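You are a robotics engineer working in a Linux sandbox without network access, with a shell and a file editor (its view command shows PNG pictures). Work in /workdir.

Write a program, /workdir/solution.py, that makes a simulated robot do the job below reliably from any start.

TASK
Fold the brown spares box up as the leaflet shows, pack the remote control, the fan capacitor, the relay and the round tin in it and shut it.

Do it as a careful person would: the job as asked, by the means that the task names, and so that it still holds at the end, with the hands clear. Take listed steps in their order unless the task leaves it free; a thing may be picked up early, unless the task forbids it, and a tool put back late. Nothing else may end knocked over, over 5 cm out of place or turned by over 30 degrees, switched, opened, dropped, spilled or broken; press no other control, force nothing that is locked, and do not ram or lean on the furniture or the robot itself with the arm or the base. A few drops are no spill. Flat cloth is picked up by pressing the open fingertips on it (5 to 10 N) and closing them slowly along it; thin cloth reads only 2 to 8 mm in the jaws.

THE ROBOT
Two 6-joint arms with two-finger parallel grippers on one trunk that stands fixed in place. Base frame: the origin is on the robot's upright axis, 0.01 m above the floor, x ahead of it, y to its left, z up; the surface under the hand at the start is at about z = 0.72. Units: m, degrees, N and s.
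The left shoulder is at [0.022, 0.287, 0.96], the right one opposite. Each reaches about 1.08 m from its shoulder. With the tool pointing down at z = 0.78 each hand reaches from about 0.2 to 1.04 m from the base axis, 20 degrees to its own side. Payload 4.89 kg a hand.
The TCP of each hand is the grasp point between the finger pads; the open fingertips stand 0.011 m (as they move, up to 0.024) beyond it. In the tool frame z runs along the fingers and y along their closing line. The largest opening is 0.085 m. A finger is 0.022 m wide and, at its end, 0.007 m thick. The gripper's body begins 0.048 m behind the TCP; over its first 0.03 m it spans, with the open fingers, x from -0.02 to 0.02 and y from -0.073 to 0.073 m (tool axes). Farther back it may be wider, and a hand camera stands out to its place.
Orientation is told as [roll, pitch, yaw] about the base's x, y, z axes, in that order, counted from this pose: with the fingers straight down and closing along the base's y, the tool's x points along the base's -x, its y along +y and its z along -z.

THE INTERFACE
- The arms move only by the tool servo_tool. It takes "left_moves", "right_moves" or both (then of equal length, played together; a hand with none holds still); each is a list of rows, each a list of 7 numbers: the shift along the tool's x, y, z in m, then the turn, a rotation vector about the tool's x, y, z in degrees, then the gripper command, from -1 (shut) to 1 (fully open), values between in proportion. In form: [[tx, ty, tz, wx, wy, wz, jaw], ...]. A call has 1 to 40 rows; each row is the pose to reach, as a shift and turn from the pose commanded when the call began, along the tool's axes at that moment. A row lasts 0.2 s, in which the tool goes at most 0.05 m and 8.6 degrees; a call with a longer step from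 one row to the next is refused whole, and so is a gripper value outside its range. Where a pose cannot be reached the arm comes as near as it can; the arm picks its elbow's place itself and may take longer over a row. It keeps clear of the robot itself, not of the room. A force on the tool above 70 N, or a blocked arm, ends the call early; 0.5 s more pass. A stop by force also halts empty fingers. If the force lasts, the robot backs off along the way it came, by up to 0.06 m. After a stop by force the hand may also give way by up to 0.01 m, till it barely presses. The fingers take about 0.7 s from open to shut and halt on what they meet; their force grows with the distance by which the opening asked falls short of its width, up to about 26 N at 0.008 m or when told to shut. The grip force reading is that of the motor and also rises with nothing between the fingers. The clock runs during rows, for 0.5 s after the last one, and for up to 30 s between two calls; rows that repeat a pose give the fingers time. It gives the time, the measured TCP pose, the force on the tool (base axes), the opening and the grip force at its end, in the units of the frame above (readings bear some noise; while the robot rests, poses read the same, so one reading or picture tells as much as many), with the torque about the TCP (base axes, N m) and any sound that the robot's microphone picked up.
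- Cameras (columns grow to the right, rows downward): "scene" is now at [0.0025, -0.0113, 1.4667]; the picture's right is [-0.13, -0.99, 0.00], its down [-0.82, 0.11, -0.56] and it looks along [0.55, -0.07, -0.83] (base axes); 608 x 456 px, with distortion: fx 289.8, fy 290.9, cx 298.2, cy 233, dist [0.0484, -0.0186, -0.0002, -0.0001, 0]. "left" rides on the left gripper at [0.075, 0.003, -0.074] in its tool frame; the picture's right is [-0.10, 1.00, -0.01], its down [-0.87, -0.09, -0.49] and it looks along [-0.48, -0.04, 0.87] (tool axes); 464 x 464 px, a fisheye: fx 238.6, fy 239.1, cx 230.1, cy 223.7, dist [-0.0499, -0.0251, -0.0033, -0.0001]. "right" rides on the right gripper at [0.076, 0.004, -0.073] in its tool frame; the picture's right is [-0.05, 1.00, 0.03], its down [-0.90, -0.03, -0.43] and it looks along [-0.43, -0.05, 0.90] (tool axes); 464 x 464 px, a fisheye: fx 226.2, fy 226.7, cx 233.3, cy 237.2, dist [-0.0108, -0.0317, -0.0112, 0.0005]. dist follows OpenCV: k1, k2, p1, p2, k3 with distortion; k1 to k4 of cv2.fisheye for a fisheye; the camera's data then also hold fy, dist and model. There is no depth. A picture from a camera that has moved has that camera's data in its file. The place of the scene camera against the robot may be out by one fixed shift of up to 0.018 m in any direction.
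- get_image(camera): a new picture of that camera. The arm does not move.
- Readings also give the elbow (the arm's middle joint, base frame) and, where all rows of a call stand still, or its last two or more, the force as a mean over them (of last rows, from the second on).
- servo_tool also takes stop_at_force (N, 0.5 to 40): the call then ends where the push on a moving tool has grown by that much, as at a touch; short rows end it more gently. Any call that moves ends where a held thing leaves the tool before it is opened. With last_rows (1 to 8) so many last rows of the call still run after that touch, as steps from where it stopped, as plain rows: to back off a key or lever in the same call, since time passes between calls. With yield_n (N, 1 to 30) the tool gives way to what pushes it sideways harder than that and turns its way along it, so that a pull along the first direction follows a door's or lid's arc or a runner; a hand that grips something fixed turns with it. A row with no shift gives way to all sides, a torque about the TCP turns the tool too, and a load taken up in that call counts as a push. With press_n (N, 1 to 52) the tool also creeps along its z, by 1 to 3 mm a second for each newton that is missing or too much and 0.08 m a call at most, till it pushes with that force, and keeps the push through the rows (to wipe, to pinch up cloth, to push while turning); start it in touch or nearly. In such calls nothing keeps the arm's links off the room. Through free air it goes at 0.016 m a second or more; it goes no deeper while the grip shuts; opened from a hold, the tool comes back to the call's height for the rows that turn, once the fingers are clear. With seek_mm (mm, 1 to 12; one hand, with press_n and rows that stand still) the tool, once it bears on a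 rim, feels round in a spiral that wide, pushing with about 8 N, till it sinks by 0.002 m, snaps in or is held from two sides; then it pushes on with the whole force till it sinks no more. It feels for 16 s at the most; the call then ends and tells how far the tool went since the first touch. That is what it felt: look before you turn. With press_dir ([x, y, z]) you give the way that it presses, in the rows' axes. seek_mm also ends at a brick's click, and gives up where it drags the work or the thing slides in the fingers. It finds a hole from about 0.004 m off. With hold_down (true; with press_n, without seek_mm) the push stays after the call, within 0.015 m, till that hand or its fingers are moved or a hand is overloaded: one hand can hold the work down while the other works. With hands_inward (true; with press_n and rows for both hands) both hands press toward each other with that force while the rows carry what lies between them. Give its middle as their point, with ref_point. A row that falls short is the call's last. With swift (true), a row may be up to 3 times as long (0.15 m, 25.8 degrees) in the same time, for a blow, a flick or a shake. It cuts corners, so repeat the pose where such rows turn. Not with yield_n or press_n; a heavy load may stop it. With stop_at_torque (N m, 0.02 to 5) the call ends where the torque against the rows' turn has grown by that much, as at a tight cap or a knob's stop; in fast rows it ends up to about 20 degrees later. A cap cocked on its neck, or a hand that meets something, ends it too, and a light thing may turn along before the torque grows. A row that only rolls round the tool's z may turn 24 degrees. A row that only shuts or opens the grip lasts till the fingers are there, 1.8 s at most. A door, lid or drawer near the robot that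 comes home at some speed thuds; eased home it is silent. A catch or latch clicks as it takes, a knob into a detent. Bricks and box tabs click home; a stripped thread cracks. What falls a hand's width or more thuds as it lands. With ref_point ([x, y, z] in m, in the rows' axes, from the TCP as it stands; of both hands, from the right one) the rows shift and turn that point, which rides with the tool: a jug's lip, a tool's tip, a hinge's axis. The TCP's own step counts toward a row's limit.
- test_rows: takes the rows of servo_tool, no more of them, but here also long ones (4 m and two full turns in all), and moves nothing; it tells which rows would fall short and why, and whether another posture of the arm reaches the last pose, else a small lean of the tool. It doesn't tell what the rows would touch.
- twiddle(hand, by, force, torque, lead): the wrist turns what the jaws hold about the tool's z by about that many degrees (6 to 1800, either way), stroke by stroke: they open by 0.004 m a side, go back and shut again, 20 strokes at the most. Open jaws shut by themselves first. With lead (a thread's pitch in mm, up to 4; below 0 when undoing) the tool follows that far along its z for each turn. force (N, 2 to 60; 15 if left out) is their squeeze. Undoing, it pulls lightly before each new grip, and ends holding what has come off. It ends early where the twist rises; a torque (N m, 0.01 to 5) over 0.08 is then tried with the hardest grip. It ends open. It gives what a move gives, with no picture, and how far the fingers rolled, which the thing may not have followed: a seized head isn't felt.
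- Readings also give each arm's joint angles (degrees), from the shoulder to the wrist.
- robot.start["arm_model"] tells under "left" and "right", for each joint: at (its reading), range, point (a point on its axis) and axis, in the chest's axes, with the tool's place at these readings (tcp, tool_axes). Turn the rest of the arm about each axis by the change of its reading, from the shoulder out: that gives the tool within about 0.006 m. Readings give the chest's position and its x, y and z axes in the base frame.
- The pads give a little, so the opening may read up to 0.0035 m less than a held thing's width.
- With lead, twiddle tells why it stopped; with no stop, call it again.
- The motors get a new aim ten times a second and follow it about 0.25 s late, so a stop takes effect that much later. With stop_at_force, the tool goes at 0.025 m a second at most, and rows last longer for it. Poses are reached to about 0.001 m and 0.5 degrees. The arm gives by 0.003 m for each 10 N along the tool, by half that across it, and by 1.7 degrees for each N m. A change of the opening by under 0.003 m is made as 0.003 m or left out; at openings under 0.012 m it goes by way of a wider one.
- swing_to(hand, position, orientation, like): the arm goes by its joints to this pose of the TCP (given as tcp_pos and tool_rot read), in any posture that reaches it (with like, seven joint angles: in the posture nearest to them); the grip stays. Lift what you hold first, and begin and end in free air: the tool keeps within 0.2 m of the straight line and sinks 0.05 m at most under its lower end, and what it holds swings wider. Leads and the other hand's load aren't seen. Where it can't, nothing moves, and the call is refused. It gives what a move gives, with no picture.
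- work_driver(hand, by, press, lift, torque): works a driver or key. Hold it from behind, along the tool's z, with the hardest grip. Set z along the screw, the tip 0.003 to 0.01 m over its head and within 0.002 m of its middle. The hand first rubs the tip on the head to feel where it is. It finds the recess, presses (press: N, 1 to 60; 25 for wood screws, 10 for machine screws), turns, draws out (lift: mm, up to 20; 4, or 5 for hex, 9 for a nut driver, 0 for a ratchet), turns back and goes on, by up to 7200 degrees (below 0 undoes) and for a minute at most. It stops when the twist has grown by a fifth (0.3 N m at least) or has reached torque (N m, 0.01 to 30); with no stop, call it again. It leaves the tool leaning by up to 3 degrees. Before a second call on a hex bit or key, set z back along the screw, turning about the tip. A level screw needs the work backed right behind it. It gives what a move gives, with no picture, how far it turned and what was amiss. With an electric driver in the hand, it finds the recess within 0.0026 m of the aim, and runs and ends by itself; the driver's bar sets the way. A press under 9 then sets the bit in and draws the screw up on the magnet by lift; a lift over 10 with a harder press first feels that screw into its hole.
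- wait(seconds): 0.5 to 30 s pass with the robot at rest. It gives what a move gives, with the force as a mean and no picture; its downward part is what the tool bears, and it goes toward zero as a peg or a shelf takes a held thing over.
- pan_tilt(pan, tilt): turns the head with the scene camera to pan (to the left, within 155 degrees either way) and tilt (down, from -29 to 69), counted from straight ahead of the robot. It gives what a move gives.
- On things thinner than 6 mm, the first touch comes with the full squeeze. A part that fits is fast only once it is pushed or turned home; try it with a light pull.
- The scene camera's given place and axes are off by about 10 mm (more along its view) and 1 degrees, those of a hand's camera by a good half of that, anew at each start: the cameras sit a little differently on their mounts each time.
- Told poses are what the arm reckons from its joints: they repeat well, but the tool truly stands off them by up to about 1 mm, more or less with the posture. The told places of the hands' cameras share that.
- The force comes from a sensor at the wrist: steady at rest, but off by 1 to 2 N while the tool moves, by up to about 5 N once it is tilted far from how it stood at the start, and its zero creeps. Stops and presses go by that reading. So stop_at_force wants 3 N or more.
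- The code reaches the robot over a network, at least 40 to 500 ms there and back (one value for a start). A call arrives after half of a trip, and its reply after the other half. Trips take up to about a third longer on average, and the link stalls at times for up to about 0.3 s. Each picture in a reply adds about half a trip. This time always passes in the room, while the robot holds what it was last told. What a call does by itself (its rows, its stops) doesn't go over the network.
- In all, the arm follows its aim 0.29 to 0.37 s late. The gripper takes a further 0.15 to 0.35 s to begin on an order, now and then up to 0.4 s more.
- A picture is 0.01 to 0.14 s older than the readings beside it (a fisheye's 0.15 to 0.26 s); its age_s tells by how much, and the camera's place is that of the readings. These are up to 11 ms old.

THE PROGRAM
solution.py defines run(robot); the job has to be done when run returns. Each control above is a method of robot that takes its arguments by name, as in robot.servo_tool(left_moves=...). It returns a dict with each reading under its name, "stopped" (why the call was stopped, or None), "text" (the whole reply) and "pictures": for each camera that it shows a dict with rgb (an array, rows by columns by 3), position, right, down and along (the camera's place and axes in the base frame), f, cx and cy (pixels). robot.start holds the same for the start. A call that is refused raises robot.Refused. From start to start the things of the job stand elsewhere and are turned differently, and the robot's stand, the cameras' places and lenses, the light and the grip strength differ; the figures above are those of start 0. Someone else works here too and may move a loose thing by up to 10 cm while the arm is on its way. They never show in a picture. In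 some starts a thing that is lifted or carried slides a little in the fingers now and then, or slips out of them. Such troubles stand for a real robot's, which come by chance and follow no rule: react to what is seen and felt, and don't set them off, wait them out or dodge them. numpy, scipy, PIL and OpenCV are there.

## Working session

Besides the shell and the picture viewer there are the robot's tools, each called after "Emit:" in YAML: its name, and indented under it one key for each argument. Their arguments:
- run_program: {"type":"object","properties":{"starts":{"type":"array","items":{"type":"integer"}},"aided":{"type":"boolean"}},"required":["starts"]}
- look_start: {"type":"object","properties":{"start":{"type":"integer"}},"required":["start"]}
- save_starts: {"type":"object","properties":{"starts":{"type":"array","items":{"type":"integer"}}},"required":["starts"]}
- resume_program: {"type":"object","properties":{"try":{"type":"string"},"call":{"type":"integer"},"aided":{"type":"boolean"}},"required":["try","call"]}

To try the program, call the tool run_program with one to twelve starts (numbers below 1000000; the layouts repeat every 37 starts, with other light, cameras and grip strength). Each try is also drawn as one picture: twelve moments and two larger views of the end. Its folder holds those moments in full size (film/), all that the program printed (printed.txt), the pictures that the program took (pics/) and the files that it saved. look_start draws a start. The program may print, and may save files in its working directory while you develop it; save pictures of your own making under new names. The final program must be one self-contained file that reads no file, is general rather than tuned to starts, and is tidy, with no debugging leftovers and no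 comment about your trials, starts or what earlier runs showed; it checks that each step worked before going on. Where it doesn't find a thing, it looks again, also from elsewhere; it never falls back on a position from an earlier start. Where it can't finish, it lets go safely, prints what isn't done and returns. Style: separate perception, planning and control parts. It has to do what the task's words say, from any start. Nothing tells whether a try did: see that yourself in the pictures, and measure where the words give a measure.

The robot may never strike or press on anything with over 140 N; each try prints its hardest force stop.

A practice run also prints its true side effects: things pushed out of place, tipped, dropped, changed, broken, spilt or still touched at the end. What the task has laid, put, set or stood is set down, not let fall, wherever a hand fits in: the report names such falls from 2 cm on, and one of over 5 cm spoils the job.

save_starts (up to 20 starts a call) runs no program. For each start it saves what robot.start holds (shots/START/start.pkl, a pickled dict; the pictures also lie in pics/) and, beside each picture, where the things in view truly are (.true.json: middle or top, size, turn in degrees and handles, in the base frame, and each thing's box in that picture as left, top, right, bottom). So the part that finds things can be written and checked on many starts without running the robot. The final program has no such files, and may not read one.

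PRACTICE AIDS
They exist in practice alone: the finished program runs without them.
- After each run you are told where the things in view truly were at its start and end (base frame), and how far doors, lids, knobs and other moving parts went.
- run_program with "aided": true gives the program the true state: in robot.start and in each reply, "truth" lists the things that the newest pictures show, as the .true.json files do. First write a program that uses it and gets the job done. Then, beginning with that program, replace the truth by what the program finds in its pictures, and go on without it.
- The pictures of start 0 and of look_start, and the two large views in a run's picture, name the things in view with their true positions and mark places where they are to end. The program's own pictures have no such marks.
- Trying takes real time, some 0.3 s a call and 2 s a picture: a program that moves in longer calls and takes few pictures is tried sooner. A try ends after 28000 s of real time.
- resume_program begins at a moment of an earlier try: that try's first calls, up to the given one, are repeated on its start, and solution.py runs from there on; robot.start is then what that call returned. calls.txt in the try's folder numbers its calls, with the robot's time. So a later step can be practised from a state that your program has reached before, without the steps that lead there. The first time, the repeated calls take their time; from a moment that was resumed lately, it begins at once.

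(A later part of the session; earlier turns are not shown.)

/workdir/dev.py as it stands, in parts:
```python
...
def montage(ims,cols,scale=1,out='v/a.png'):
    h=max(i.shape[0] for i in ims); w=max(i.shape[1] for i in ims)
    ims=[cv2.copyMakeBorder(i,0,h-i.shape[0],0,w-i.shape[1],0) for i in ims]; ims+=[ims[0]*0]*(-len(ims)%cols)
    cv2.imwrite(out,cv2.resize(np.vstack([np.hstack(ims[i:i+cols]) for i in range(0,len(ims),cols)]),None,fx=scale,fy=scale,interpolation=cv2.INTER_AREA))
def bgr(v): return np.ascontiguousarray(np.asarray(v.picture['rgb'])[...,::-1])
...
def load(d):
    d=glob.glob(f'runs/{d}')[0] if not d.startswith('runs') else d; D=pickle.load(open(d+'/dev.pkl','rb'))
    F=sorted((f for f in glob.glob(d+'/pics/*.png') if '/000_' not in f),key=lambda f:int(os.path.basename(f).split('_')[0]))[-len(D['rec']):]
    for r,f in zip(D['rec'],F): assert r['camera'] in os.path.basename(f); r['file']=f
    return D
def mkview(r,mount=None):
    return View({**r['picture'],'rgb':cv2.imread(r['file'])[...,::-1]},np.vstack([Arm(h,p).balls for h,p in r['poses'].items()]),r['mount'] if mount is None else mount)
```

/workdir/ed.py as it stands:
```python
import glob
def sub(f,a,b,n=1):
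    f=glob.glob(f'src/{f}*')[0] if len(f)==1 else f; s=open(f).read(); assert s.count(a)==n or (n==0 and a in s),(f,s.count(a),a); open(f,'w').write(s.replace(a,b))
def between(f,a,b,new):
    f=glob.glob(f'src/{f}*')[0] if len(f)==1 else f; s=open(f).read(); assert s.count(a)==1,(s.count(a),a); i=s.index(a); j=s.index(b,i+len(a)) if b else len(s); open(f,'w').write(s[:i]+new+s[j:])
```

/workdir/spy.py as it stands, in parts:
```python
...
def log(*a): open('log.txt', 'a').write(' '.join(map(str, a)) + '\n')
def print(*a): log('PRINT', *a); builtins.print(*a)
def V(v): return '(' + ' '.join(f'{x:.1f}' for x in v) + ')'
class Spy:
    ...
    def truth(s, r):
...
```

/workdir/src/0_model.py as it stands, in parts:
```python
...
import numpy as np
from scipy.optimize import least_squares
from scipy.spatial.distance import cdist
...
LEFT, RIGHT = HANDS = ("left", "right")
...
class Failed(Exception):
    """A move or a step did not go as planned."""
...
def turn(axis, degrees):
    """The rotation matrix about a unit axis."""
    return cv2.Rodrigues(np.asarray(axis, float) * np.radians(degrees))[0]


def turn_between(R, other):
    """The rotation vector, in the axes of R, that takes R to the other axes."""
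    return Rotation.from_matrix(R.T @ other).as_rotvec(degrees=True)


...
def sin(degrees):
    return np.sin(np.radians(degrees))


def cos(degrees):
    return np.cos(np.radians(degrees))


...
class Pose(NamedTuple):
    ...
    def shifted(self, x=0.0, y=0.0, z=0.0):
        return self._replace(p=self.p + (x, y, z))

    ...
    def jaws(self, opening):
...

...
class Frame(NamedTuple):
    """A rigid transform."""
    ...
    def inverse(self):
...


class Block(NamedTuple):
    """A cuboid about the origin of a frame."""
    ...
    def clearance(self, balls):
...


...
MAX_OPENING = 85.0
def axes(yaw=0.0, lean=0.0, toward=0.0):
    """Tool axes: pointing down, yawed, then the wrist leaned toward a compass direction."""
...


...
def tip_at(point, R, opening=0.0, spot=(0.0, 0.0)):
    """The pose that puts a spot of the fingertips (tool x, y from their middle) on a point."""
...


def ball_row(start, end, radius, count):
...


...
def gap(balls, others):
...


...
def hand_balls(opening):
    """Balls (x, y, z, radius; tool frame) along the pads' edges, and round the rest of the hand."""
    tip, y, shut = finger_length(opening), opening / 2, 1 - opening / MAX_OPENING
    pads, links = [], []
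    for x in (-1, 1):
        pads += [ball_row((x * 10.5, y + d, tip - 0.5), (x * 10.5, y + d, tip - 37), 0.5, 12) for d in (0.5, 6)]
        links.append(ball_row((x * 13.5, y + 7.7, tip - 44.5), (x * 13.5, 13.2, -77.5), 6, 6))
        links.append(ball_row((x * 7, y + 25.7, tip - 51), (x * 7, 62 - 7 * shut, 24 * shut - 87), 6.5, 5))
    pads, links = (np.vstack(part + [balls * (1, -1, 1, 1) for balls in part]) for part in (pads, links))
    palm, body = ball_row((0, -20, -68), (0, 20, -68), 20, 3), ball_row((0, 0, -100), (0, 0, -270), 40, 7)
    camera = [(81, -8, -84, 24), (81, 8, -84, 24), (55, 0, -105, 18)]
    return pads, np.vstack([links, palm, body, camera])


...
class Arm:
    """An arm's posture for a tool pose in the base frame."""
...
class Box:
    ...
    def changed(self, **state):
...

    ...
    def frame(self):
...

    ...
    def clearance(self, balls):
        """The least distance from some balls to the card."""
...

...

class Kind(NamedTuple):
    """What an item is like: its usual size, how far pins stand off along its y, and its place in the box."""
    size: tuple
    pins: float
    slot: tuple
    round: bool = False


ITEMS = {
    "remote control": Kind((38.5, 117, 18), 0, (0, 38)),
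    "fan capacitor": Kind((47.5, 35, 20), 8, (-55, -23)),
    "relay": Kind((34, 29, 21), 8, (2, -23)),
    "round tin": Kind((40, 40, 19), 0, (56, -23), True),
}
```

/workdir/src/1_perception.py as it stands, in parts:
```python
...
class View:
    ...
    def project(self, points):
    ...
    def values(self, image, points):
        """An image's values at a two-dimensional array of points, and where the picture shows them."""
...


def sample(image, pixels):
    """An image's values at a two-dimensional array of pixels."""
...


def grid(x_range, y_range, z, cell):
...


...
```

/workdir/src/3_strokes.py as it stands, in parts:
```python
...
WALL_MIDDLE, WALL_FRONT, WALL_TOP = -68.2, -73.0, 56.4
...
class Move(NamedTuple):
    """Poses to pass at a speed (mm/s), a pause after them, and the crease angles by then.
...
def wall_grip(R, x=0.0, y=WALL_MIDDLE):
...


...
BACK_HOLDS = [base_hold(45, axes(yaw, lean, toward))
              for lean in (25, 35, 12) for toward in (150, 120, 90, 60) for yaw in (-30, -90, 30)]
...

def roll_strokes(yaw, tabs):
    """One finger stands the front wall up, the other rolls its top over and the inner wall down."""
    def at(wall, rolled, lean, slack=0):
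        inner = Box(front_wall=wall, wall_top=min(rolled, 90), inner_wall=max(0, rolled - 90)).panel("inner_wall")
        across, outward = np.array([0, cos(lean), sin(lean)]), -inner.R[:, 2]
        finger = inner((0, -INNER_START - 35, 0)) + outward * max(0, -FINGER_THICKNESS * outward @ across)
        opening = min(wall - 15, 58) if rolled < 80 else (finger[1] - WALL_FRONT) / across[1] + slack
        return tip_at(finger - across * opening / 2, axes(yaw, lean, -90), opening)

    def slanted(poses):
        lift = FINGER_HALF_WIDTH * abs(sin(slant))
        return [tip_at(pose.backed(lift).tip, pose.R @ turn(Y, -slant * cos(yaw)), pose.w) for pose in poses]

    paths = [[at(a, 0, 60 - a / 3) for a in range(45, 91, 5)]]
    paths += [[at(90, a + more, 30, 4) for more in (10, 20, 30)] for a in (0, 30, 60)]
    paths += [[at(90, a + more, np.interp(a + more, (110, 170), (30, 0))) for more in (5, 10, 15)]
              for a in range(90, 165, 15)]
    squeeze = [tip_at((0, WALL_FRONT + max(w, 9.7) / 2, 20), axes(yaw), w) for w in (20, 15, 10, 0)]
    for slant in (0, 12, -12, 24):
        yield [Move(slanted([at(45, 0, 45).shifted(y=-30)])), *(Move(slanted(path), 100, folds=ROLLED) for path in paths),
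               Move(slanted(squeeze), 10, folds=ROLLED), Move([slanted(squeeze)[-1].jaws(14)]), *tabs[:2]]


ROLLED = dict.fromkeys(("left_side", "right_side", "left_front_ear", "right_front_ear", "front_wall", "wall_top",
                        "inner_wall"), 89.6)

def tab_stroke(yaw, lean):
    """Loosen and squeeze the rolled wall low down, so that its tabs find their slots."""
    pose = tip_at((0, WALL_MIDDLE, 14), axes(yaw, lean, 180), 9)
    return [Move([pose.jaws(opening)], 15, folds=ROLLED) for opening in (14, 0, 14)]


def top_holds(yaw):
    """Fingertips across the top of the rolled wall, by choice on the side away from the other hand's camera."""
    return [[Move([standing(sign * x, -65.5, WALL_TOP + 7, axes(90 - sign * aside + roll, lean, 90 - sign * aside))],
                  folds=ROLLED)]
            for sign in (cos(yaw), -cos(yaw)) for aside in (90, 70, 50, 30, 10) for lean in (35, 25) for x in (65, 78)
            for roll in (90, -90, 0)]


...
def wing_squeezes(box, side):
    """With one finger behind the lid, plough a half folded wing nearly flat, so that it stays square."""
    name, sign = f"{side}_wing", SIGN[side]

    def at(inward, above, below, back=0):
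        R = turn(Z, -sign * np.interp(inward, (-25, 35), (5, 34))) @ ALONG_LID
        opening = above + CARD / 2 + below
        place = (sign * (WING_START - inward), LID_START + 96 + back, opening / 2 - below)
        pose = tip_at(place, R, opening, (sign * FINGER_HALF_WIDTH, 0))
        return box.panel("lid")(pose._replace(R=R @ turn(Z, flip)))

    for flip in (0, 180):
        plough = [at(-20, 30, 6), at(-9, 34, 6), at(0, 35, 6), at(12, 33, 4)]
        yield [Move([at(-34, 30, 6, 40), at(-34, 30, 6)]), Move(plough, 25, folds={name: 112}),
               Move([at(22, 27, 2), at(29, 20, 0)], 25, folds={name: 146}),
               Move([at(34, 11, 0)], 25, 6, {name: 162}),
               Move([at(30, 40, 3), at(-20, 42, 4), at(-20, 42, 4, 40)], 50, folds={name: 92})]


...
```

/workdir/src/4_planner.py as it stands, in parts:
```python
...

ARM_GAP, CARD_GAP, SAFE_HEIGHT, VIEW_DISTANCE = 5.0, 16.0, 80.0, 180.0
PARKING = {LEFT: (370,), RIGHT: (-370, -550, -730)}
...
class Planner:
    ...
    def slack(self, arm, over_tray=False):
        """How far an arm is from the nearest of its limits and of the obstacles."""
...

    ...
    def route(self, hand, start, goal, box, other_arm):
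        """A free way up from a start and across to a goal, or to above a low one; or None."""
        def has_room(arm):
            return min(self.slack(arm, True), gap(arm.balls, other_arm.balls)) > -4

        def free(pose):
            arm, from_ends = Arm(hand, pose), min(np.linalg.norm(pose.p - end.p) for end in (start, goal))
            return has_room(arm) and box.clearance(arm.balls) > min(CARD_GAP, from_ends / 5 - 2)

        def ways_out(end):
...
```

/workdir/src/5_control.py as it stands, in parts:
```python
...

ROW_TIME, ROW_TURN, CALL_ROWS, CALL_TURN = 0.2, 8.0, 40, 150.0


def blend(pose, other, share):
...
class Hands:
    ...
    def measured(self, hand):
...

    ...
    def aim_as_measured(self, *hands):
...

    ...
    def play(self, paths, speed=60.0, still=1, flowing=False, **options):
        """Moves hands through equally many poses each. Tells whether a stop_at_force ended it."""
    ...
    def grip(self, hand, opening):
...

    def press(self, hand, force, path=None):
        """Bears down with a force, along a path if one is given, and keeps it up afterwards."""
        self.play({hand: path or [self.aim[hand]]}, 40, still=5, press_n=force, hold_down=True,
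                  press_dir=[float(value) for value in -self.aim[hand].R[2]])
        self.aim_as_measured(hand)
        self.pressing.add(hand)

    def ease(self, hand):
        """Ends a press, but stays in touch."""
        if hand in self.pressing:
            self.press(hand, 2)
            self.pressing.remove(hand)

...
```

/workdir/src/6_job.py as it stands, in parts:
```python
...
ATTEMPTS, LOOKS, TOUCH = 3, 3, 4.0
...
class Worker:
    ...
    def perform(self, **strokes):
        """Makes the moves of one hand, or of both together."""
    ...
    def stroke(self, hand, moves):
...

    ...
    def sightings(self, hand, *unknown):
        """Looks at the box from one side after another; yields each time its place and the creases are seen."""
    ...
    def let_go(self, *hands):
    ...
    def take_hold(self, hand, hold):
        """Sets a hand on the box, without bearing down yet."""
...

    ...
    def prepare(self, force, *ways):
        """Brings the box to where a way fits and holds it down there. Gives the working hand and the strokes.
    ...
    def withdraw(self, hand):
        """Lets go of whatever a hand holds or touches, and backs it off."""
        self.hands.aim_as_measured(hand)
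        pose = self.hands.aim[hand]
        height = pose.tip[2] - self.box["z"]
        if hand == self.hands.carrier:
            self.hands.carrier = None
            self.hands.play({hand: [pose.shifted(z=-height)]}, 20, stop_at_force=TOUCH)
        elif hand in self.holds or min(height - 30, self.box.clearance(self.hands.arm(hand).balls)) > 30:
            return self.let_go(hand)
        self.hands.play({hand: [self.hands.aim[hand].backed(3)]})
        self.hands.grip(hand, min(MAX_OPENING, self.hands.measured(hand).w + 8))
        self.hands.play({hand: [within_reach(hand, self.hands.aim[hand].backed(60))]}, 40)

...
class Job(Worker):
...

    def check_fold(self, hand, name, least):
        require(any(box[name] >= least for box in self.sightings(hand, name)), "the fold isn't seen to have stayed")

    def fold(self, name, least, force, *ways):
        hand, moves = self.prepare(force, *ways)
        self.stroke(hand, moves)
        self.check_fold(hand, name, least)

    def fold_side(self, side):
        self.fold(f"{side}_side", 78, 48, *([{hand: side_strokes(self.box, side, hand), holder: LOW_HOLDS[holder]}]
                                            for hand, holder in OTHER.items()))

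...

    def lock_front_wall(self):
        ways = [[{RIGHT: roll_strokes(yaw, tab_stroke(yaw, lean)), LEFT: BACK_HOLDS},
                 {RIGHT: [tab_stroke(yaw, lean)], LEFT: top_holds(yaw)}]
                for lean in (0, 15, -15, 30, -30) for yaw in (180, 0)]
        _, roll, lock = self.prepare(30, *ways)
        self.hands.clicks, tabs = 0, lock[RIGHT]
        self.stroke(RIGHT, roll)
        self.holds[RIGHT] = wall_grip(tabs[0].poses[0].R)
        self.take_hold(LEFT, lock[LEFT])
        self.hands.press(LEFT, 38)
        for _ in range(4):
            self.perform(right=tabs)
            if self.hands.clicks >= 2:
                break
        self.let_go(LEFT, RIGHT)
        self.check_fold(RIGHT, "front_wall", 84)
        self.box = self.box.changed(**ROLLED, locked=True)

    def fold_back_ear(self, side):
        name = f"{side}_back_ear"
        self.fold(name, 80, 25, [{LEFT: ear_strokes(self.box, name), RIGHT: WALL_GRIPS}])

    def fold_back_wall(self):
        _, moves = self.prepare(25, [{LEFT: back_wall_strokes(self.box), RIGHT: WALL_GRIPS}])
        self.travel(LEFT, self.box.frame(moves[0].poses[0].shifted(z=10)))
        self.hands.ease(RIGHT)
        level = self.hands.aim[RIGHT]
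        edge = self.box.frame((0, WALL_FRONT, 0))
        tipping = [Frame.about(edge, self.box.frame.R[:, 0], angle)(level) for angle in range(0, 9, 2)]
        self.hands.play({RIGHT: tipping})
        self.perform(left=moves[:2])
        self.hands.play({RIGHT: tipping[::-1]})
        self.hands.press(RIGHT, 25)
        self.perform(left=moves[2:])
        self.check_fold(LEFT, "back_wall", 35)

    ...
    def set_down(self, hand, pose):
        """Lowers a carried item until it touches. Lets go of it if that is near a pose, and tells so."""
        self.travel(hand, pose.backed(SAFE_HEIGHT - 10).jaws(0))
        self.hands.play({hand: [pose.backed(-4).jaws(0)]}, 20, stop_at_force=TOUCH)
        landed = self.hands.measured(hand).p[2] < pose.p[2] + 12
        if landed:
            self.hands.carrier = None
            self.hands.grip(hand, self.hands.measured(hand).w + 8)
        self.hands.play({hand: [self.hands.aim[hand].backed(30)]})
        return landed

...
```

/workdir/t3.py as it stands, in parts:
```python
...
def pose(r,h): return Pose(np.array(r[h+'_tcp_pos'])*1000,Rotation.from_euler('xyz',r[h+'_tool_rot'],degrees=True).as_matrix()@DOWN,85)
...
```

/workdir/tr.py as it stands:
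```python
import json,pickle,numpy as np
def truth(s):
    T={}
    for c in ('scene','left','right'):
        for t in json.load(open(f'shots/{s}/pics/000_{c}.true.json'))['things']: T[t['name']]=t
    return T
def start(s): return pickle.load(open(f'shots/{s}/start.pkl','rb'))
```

View /workdir/v/a.png

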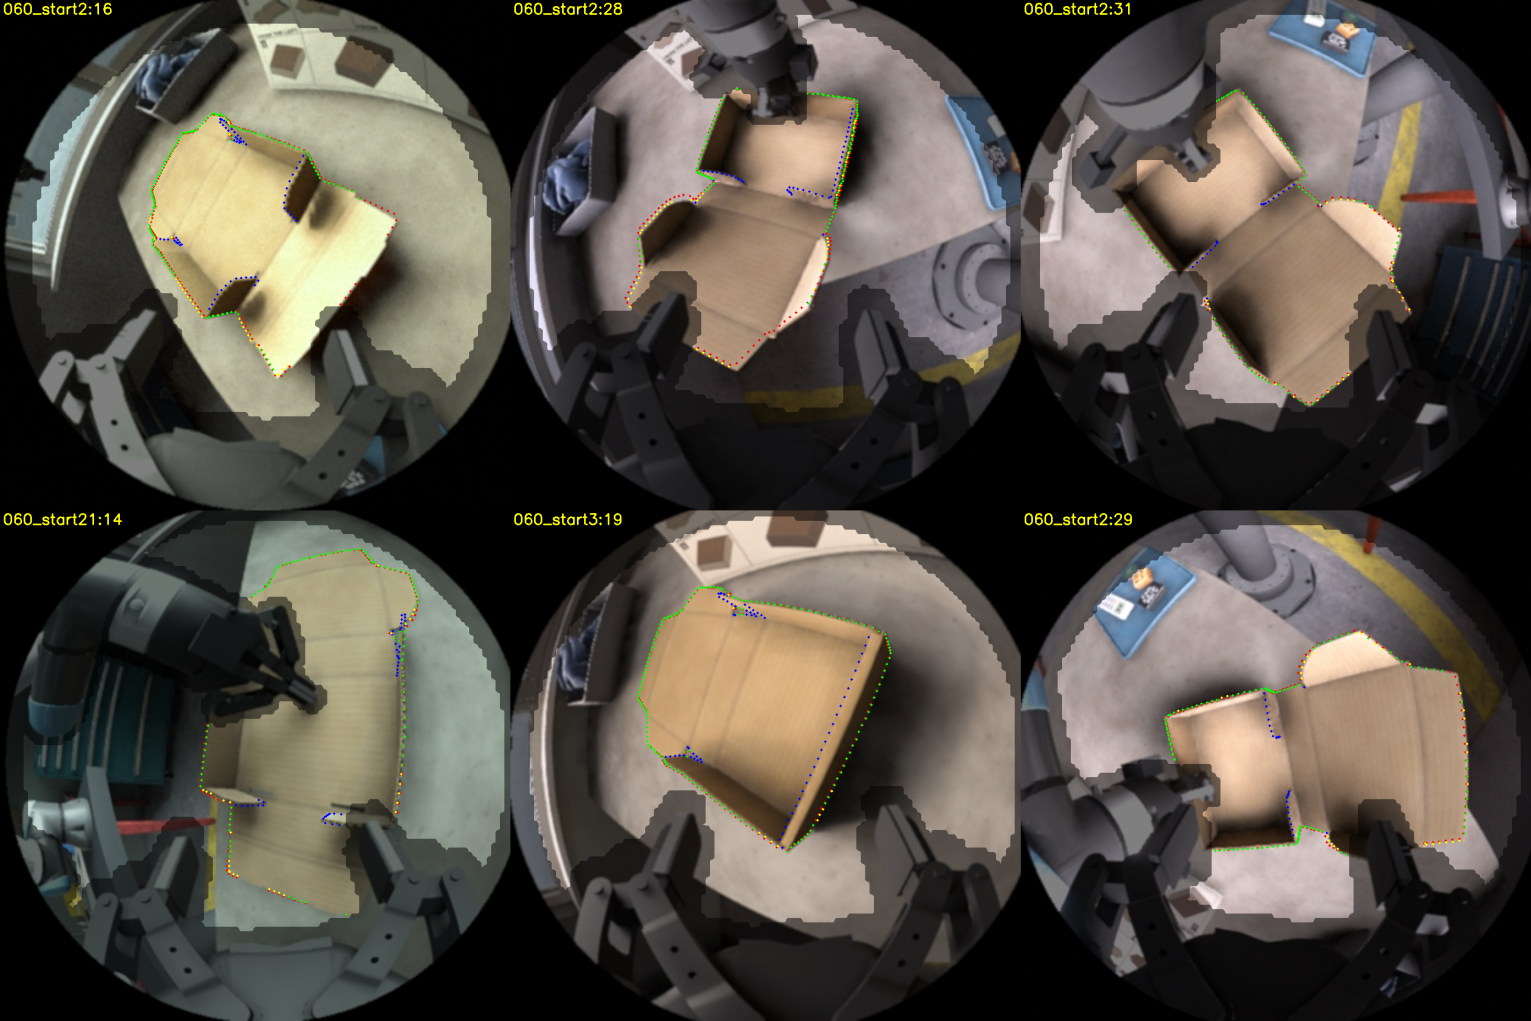

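```bash
cd /workdir && python3 - <<'E'
from ed import *
sub('0','''    camera = [(81, -8, -84, 24), (81, 8, -84, 24), (55, 0, -105, 18)]
    return pads, np.vstack([links, palm, body, camera])''','''    camera = [(81, -8, -84, 24), (81, 8, -84, 24), (55, 0, -105, 18)]
    connector = ball_row((-42, 0, -122), (-42, 0, -158), 14, 3)
    return pads, np.vstack([links, palm, body, camera, connector])''')
sub('4','''        def has_room(arm):
            return min(self.slack(arm, True), gap(arm.balls, other_arm.balls)) > -4

        def free(pose):
            arm, from_ends = Arm(hand, pose), min(np.linalg.norm(pose.p - end.p) for end in (start, goal))
            return has_room(arm) and box.clearance(arm.balls) > min(CARD_GAP, from_ends / 5 - 2)
''','''        def has_room(arm, margin=0.0):
            return min(self.slack(arm, True), gap(arm.balls, other_arm.balls) - margin) > -4

        def free(pose):
            margin = min([CARD_GAP] + [np.linalg.norm(pose.p - end.p) / 5 for end in (start, goal)])
            arm = Arm(hand, pose)
            return has_room(arm, margin) and box.clearance(arm.balls) > margin - 2
''')
sub('4','5.0, 16.0, 80.0','5.0, 18.0, 80.0')
between('5','    def press(self','    def ease(self','''    def press(self, hand, force, path=None):
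        """Bears down with a force, along a path if one is given, and keeps it up afterwards."""
        if hand not in self.pressing and force > LANDING_FORCE:
            self.press(hand, LANDING_FORCE)
        self.play({hand: path or [self.aim[hand]]}, 40, still=5, press_n=force, hold_down=True,
                  press_dir=[float(value) for value in -self.aim[hand].R[2]])
        self.aim_as_measured(*HANDS)
        self.pressing.add(hand)

''')
sub('5','''CALL_TURN = 0.2, 8.0, 40, 150.0
''','''CALL_TURN = 0.2, 8.0, 40, 150.0
LANDING_FORCE = 12.0
''')
between('3','    paths += [[at(90, a + more, np.interp','ROLLED = dict','''    paths += [[at(90, a + more, np.interp(a + more, (110, 170), (30, 0))) for more in (5, 10, 15)]
              for a in range(90, 150, 15)]
    for slant in (0, 12, -12, 24):
        yield [Move(slanted([at(45, 0, 45).shifted(y=-30)])), *(Move(slanted(path), 100, folds=ROLLED) for path in paths)]


''')
sub('3','def roll_strokes(yaw, tabs):','def roll_strokes(yaw):')
between('3','def tab_stroke','def top_holds','''def tab_stroke(yaw, lean):
    """Squeeze the rolled wall at its foot; then loosen and squeeze it, so that its tabs find their slots."""
    def at(height, opening):
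        return tip_at((0, WALL_FRONT + max(opening, 9.7) / 2, height), axes(yaw, lean, 180), opening)

    return [Move([at(23, 26), at(12, 28)], 25, folds=ROLLED), Move([at(12, w) for w in (24, 20, 15, 10, 0)], 10),
            *(Move([at(12, 9).jaws(opening)]) for opening in (14, 0, 14))]


''')
sub('3','''        plough = [at(-20, 30, 6), at(-9, 34, 6), at(0, 35, 6), at(12, 33, 4)]
        yield [Move([at(-34, 30, 6, 40), at(-34, 30, 6)]),''','''        plough = [at(-20, 23, 6), at(-9, 29, 6), at(0, 32, 6), at(12, 31, 4)]
        yield [Move([at(-38, 21, 6, 40), at(-38, 21, 6)]),''')
between('6','    def check_fold','    def fold(self','''    def check_fold(self, hand, name, least):
        """Looks at a crease till it is seen folded, at about the angle expected or at one seen before."""
        angles = [self.box[name]]
        for box in self.sightings(hand, name):
            if box[name] >= least and min(abs(box[name] - angle) for angle in angles) < 7:
                return
            angles.append(box[name])
        self.box = self.box.changed(**{name: np.median(angles[-LOOKS:])})
        raise Failed("the fold isn't seen to have stayed")

''')
between('6','    def lock_front_wall','    def fold_back_ear','''    def lock_front_wall(self):
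        ways = [[{RIGHT: roll_strokes(yaw), LEFT: BACK_HOLDS}, {LEFT: top_holds(yaw), RIGHT: [tab_stroke(yaw, lean)]}]
                for lean in (0, 15, -15, 30, -30) for yaw in (180, 0)]
        _, roll, lock = self.prepare(30, *ways)
        self.hands.clicks, tabs = 0, lock[RIGHT]
        self.stroke(RIGHT, roll)
        self.holds[RIGHT] = wall_grip(tabs[0].poses[0].R)
        for _ in range(ATTEMPTS):
            self.hands.loosen(RIGHT, 4)
            self.perform(right=tabs[:2])
            if self.hands.measured(RIGHT).w < 11:
                break
        self.take_hold(LEFT, lock[LEFT])
        self.hands.press(LEFT, 38)
        for _ in range(ATTEMPTS):
            self.perform(right=tabs[2:])
            if self.hands.clicks >= 2:
                break
        self.let_go(LEFT, RIGHT)
        if not self.hands.clicks:
            self.box = self.box.changed(front_wall=52, wall_top=50, inner_wall=62)
        self.check_fold(RIGHT, "front_wall", 84)
        self.box = self.box.changed(**ROLLED, locked=True)

''')
sub('5','''    def press(self, hand, force''','''    def loosen(self, hand, by=8.0):
        self.grip(hand, min(MAX_OPENING, self.measured(hand).w + by))

    def press(self, hand, force''')
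sub('6','self.hands.grip(hand, min(MAX_OPENING, self.hands.measured(hand).w + 8))','self.hands.loosen(hand)')
sub('6','self.hands.grip(hand, self.hands.measured(hand).w + 8)','self.hands.loosen(hand)')
sub('6','"back_wall", 35)','"back_wall", 30)')
E
grep -n 'tabs' src/3_strokes.py
```

```text
177:    """Squeeze the rolled wall at its foot; then loosen and squeeze it, so that its tabs find their slots."""
```

```bash
cd /workdir && cat > it0.py <<'E'
from dev import *
def titem(T,n):
    t=T[n]; return Block(Frame(np.array(t['centre'])*1000,turn(Z,t['yaw'])),np.array(t['size'])*1000)
def sets(pat=('054*','059*','06*','07*')):
    S,C=[],[]
    for d in sorted(sum((glob.glob('runs/'+p) for p in pat),[])):
        if not os.path.exists(d+'/dev.pkl'): continue
        D=load(d); R=D['rec']
        for i,r in enumerate(R):
            if 'items' in r and r['T']: S.append((d[5:],i,R[i-r['count']+1:i+1]))
            if 'confirm' in r and r['T']: C.append((d[5:],i,r))
    return S,C
def wire(im,v,B,col,scale=1,rnd=False):
    c=np.array([(-1,-1),(1,-1),(1,1),(-1,1)]) if not rnd else np.array([(cos(a),sin(a)) for a in range(0,360,20)])
    P=v.project(B.frame(np.c_[c,np.ones(len(c))]*B.size/2)); cv2.polylines(im,[np.int32(((P+.5)*scale-.5)*16)],True,col,1,cv2.LINE_AA,4)
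if __name__=='__main__':
    S,C=sets(); print(len(S),len(C)); ims=[]
    for d,i,R in S[::4][:5]:
        tray=R[-1]['args'][0]; P=Frame(tray.frame.o*(1,1,0),tray.frame.R)(grid((-135,135),(-135,135),tray.frame.o[2]-6+24,1)); L=[]
        for r in R:
            v=mkview(r); im,seen=v.values(bgr(v),P); im[~seen]//=2; ims.append(im); L.append(np.where(seen[...,None],im,np.nan))
        ims+=[ims[0]*0]*(4-len(R)); ims.append(np.nan_to_num(np.nanmedian(L,0)).astype(np.uint8))
    montage(ims,5,1)
E
python3 it0.py 2>&1 | grep -v -i warn
```

```text
33 69
```

View /workdir/v/a.png

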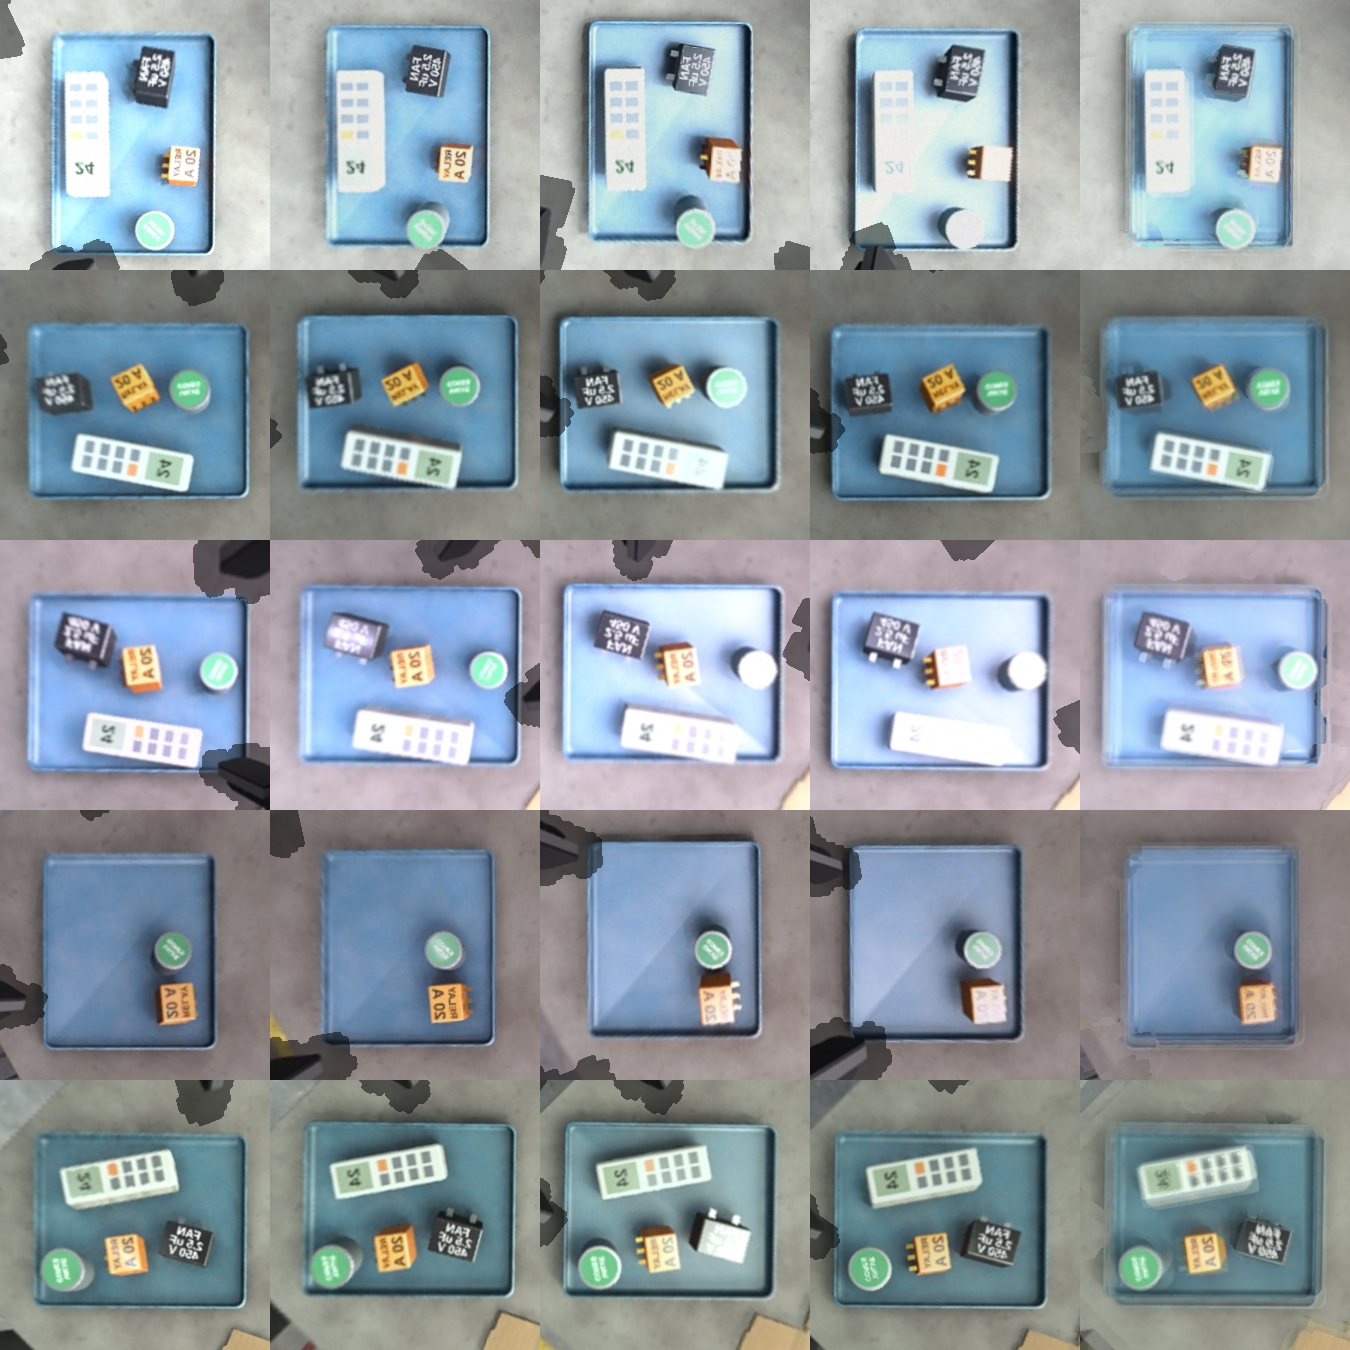

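```bash
cd /workdir && cat > src/2_items.py <<'E'


CELL, SEARCH_REACH, GOOD_MATCH = 1.5, 210.0, 0.85


def top_outline(kind, yaw, scale=1.0):
    """Points round an item's top and the normals there, both as complex numbers."""
    if kind.round:
        normals = np.exp(2j * np.pi * np.arange(80) / 80)
        points = normals * kind.size[0] / 2
    else:
        normals = np.repeat([1, 1j, -1, -1j], 20)
        square = normals * (1 + 1j * np.tile(np.linspace(-0.92, 0.92, 20), 4)) / 2
        points = square.real * kind.size[0] + 1j * square.imag * kind.size[1]
    spin = np.exp(1j * np.radians(yaw))
    return points * spin * scale, normals * spin


class Plan:
    """Pictures laid onto a level plane round a point: their colours against the table's, and their edges."""

    def __init__(self, views, middle, reach):
        self.points = middle + grid((-reach, reach), (-reach, reach), 0, CELL)
        colours, edges, count = [], 0.0, 0
        for view in views:
            shades, seen = view.values(np.log(view.rgb + 15), self.points)
            slopes = np.gradient(shades, CELL, axis=1) + 1j * np.gradient(shades, CELL, axis=0)
            edges = edges + seen * (slopes ** 2).sum(2) / ((abs(slopes) ** 2).sum(2) + 0.06 ** 2)
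            colours.append(np.where(seen[..., None], shades - np.median(shades[seen], 0), np.inf))
            count = count + seen
        edges = edges / np.maximum(count, len(views) * 0.7)
        self.edges = np.float32(np.dstack([edges.real, edges.imag]))
        darker = np.maximum(count - 1, 0)[None, ..., None] // 2
        self.colours = np.nan_to_num(np.take_along_axis(np.sort(colours, 0), darker, 0)[0], posinf=0)

    def tint(self, kind):
        """How well the colour round each point suits an item, from -1 to 1."""
        return cv2.blur(np.tanh(self.colours @ kind.colour), (17, 17))

    def search(self, kind, allowed):
        """The allowed place and the yaw that suit an item best, and how well its colour does there."""
        tint, matches = self.tint(kind), []
        for yaw in range(0, 1 if kind.round else 180, 3):
            points, normals = top_outline(kind, yaw)
            kernel = np.zeros((91, 91), complex)
            np.add.at(kernel, tuple(np.int32(np.round([points.imag / CELL, points.real / CELL])) + 45), normals ** 2)
            fits = sum(cv2.filter2D(self.edges[..., i], -1, part) for i, part in enumerate((kernel.real, kernel.imag)))
            scores = np.where(allowed, fits / len(points) + tint / 2, -9)
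            best = np.unravel_index(scores.argmax(), scores.shape)
            matches.append((scores[best], yaw, best))
        _, yaw, best = max(matches)
        return self.points[best], yaw, tint[best]

    def edge_fit(self, kind, x, y, yaw, scale):
        """How well an item's outline follows the edges, up to 1."""
        points, normals = top_outline(kind, yaw, scale)
        pixels = (np.c_[points.real + x, points.imag + y] - self.points[0, 0, :2]) / CELL
        return (sample(self.edges, pixels[None])[0] @ (1, -1j) * normals ** 2).real.mean()

    def match(self, kind, allowed):
        """The block of the best match of an item, and its score."""
        def misfit(values):
            return 5 * (values[3] - 1) ** 2 - self.edge_fit(kind, *values)

        (x, y, top), yaw, tint = self.search(kind, allowed)
        simplex = (x, y, yaw, 1) + np.diag([1.5, 1.5, 3, 0.04], -1)[:, :4]
        best = minimize(misfit, simplex[0], method="Nelder-Mead", options={"initial_simplex": simplex, "xatol": 0.02})
        x, y, yaw, scale = best.x
        size = np.multiply(kind.size, scale)
        return Block(Frame(np.array([x, y, top - size[2] / 2]), turn(Z, yaw)), size), tint / 2 - best.fun


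def find_items(views, names, floor):
    """The blocks of those of some items that lie round a point of a level floor."""
    items, allowed = {}, True
    for name in names:
        plan = Plan(views, floor + Z * ITEMS[name].size, SEARCH_REACH)
        item, score = plan.match(ITEMS[name], allowed)
        SCORES[name] = score
        if score > GOOD_MATCH:
            items[name] = item
            allowed &= (abs(item.frame.inverse()(plan.points)) > item.size / 2 + 10).any(2)
    return items
SCORES={}

def confirm_item(view, name, item):
    return None
E
python3 - <<'E'
from ed import *
between('0','class Kind',None,'''class Kind(NamedTuple):
    """What an item is like, and its place in the box.

    Pins may stand off its usual size along y; its colour weighs red, green and blue against the table's.
    """
    size: tuple
    pins: float
    colour: tuple
    slot: tuple
    round: bool = False


ITEMS = {
    "remote control": Kind((38.5, 117, 18), 0, (3, 0, 1), (0, 38)),
    "fan capacitor": Kind((47.5, 35, 20), 8, (0, -2, -2), (-55, -23)),
    "relay": Kind((34, 29, 21), 8, (3, 0, -3), (2, -23)),
    "round tin": Kind((40, 40, 19), 0, (-3, 6, -3), (56, -23), True),
}
''')
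sub('0','import least_squares','import least_squares, minimize')
E
cat > it1.py <<'E'
from it0 import *
import dev
from multiprocessing import Pool
S,C=sets()
def one(k):
    d,i,R=S[k]; T=R[-1]['T']; views=[mkview(r) for r in R]; fl=R[-1]['args'][0]
    if isinstance(fl,Block): fl=fl.frame.o-Z*2
    dev.GOOD_MATCH=-9; t0=time.time(); W=R[-1]['items']; F=find_items(views,W+[n for n in ITEMS if n not in W],fl); out={}
    for n,f in F.items():
        t=titem(T,n); out[n]=(n in W,np.r_[t.frame.inverse()(f.frame.o),(turn_between(t.frame.R,f.frame.R)[2]+90)%180-90 if not ITEMS[n].round else 0,(f.size-t.size)[:2]],dev.SCORES[n])
    # runner-up away from the true item
    for n in W:
        p=Plan(views,fl+Z*ITEMS[n].size,SEARCH_REACH); t=titem(T,n); out[n]+=(p.match(ITEMS[n],(abs(t.frame.inverse()(p.points))>t.size/2+25).any(2))[1],)
    return d,i,out
with Pool(2) as p: Rr=p.map(one,range(len(S)),1)
for n in ITEMS:
    A=[(d,i,*o[n][1:]) for d,i,o in Rr if o[n][0]]; E=np.array([a[2] for a in A]); m=np.median(E,0)
    print(n,'median',m,'mad',np.median(abs(E-m),0)*1.5,'scores',np.sort([a[3] for a in A])[[0,1,2,len(A)//2]].round(2).tolist(),'false',np.sort([a[4] for a in A]+[o[n][2] for _,_,o in Rr if not o[n][0]])[-4:].round(2).tolist())
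    for d,i,e,s,f in A:
        if (abs(e-m)>(1.8,2.5,9,4,3,9)).any(): print('   ',d,i,V(e),round(s,2))
E
time python3 it1.py; python3 - <<'E'
from dev import *
for n in ITEMS:
    A=np.array([[*np.array(truth(s)[n]['size'])*1000,truth(s)[n]['tilt']] for s in os.listdir('shots') if n in truth(s)]); print(n,len(A),A.min(0),A.mean(0),A.max(0))
E
```

```text
remote control median [ 0.3 -0.5  0.1 -0.1 -0.6 -1.3] mad [1.5 1.1 1.1 0.3 0.3 1. ] scores [0.86, 0.88, 1.05, 1.16] false [0.64, 0.65, 0.66, 0.76]
    059_start31 19 (2.7 5.4 -0.7 0.1 3.8 12.0) 0.86
    059_start59 13 (2.8 -1.4 -0.3 -0.2 -0.6 -1.4) 1.26
fan capacitor median [-1.3 -3.   0.2 -0.8 -2.4 -9.3] mad [32.7  4.9  0.5  6.9  1.6  1.2] scores [0.57, 0.58, 0.62, 0.72] false [0.7, 0.71, 0.74, 0.74]
    054_start4 32 (-51.2 55.2 0.8 -67.2 1.3 -6.4) 0.74
    059_start15 13 (-216.3 -59.8 -0.2 -79.8 -0.9 -8.3) 0.66
    059_start19 13 (-36.0 -78.5 -0.8 52.0 3.8 -4.0) 0.74
    059_start20 13 (-71.8 -0.4 0.5 69.5 0.9 -6.5) 0.71
    059_start31 13 (317.0 42.2 -0.5 -5.4 4.0 -4.4) 0.69
    059_start31 19 (-88.3 -107.5 -0.4 38.3 3.8 -4.5) 0.58
    059_start35 13 (-1.4 -6.3 -0.9 -1.1 -3.2 -9.8) 0.71
    059_start35 23 (244.5 187.8 -0.8 -70.2 -3.7 -10.2) 0.57
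    059_start42 13 (-4.9 2.9 0.1 -87.6 0.2 -6.7) 0.62
    059_start59 13 (118.7 -56.0 -0.0 50.2 -3.0 -9.3) 0.62
    059_start61 13 (154.0 187.7 -0.2 -11.0 1.7 -5.9) 0.68
    060_start11 37 (20.5 -240.0 -1.0 68.1 -0.6 -8.4) 0.63
    060_start16 43 (-142.4 -38.2 0.2 -7.1 -0.2 -7.8) 0.65
    060_start16 51 (-171.5 -41.7 0.4 -3.7 -1.0 -8.3) 0.66
    060_start18 37 (28.9 -0.7 -0.4 74.2 -0.6 -8.3) 0.72
    060_start22 45 (119.1 -58.0 0.6 57.6 -2.4 -8.9) 0.62
relay median [-0.4 -4.1 -1.1  0.3 -0.  -8.2] mad [0.3 2.1 0.5 0.6 0.8 1. ] scores [0.44, 0.46, 0.48, 1.22] false [0.6, 0.61, 0.62, 0.64]
    054_start4 32 (-32.3 65.2 -0.8 -22.8 -1.0 -9.2) 0.46
    059_start19 13 (-213.6 5.7 -2.0 12.2 -1.2 -9.2) 0.48
    059_start20 13 (-66.2 -29.5 -1.3 19.8 1.5 -6.6) 0.44
    059_start59 13 (2.1 -4.5 -0.9 0.4 -0.1 -8.2) 1.25
    059_start61 13 (1.8 -3.4 -0.3 -0.4 -0.1 -8.4) 1.18
    060_start22 55 (2.1 -3.6 -0.2 0.3 -0.1 -8.2) 1.28
round tin median [ 0.6  0.2  0.5  0.  -0.7 -0.7] mad [1.4 0.9 0.2 0.  1.  1. ] scores [0.96, 1.0, 1.05, 1.16] false [0.71, 0.75, 0.78, 0.84]
    054_start4 32 (1.7 0.0 1.7 0.0 -4.0 -4.0) 1.05
    059_start19 13 (-1.4 -1.6 -0.8 0.0 -3.9 -3.9) 1.05
    059_start55 13 (2.6 1.8 0.5 0.0 -4.1 -4.1) 1.17
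    059_start55 20 (1.0 0.2 0.5 0.0 -4.3 -4.3) 1.15
    059_start55 25 (1.2 0.2 0.5 0.0 -4.2 -4.2) 1.15
    059_start55 30 (1.0 0.2 0.5 0.0 -4.2 -4.2) 1.15
    059_start55 35 (2.4 2.1 0.5 0.0 -4.2 -4.2) 1.15
    059_start55 40 (2.4 1.9 0.5 0.0 -4.1 -4.1) 1.15
    059_start55 45 (2.5 1.9 0.5 0.0 -4.1 -4.1) 1.15
    059_start55 50 (2.6 1.8 0.5 0.0 -4.1 -4.1) 1.16
    059_start55 55 (2.6 1.9 0.5 0.0 -4.1 -4.1) 1.16
    059_start59 13 (-1.6 2.7 -0.4 0.0 -0.1 -0.1) 1.25
    059_start61 13 (0.2 1.9 0.5 0.0 -4.8 -4.8) 1.13
    060_start16 43 (-1.4 -1.1 -0.2 0.0 0.1 0.1) 1.27
    060_start16 51 (-1.4 -1.1 -0.2 0.0 0.1 0.1) 1.26
    060_start18 37 (0.6 -2.2 0.4 0.0 -4.2 -4.2) 1.15
    060_start22 55 (-1.5 2.3 0.4 0.0 -0.4 -0.4) 1.33
remote control 49 [ 35. 106.  17.   0.] [ 38.4 116.1  17.8   0. ] [ 41. 124.  19.   0.]
fan capacitor 49 [43. 39. 19.  0.] [47.4 42.4 19.6  0. ] [51. 45. 21.  0.]
relay 49 [31. 34. 20.  0.] [33.9 36.9 22.2  0. ] [37. 40. 24.  0.]
round tin 49 [37. 37. 17.  0.] [40.6 40.6 18.2  0. ] [44. 44. 19.  0.]
real	1m2.136s
user	2m0.654s
sys	0m0.285s
```

```bash
cd /workdir && cat > it2.py <<'E'
from it0 import *
S,C=sets(); ims=[]; n='fan capacitor'
for d,i,R in S:
    if n not in R[-1]['items'] or (d,i) in (('059_start31',19),('060_start16',51),('059_start35',23)): continue
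    T=R[-1]['T']; t=titem(T,n); P=t.frame(grid((-50,50),(-50,50),t.size[2]/2,.8))
    for r in R: v=mkview(r); ims.append(v.values(bgr(v),P)[0])
    ims+=[ims[0]*0]*(4-len(R))
    if len(ims)>=72: break
montage(ims,12,1)
E
python3 it2.py
```

```text
(no output)
```

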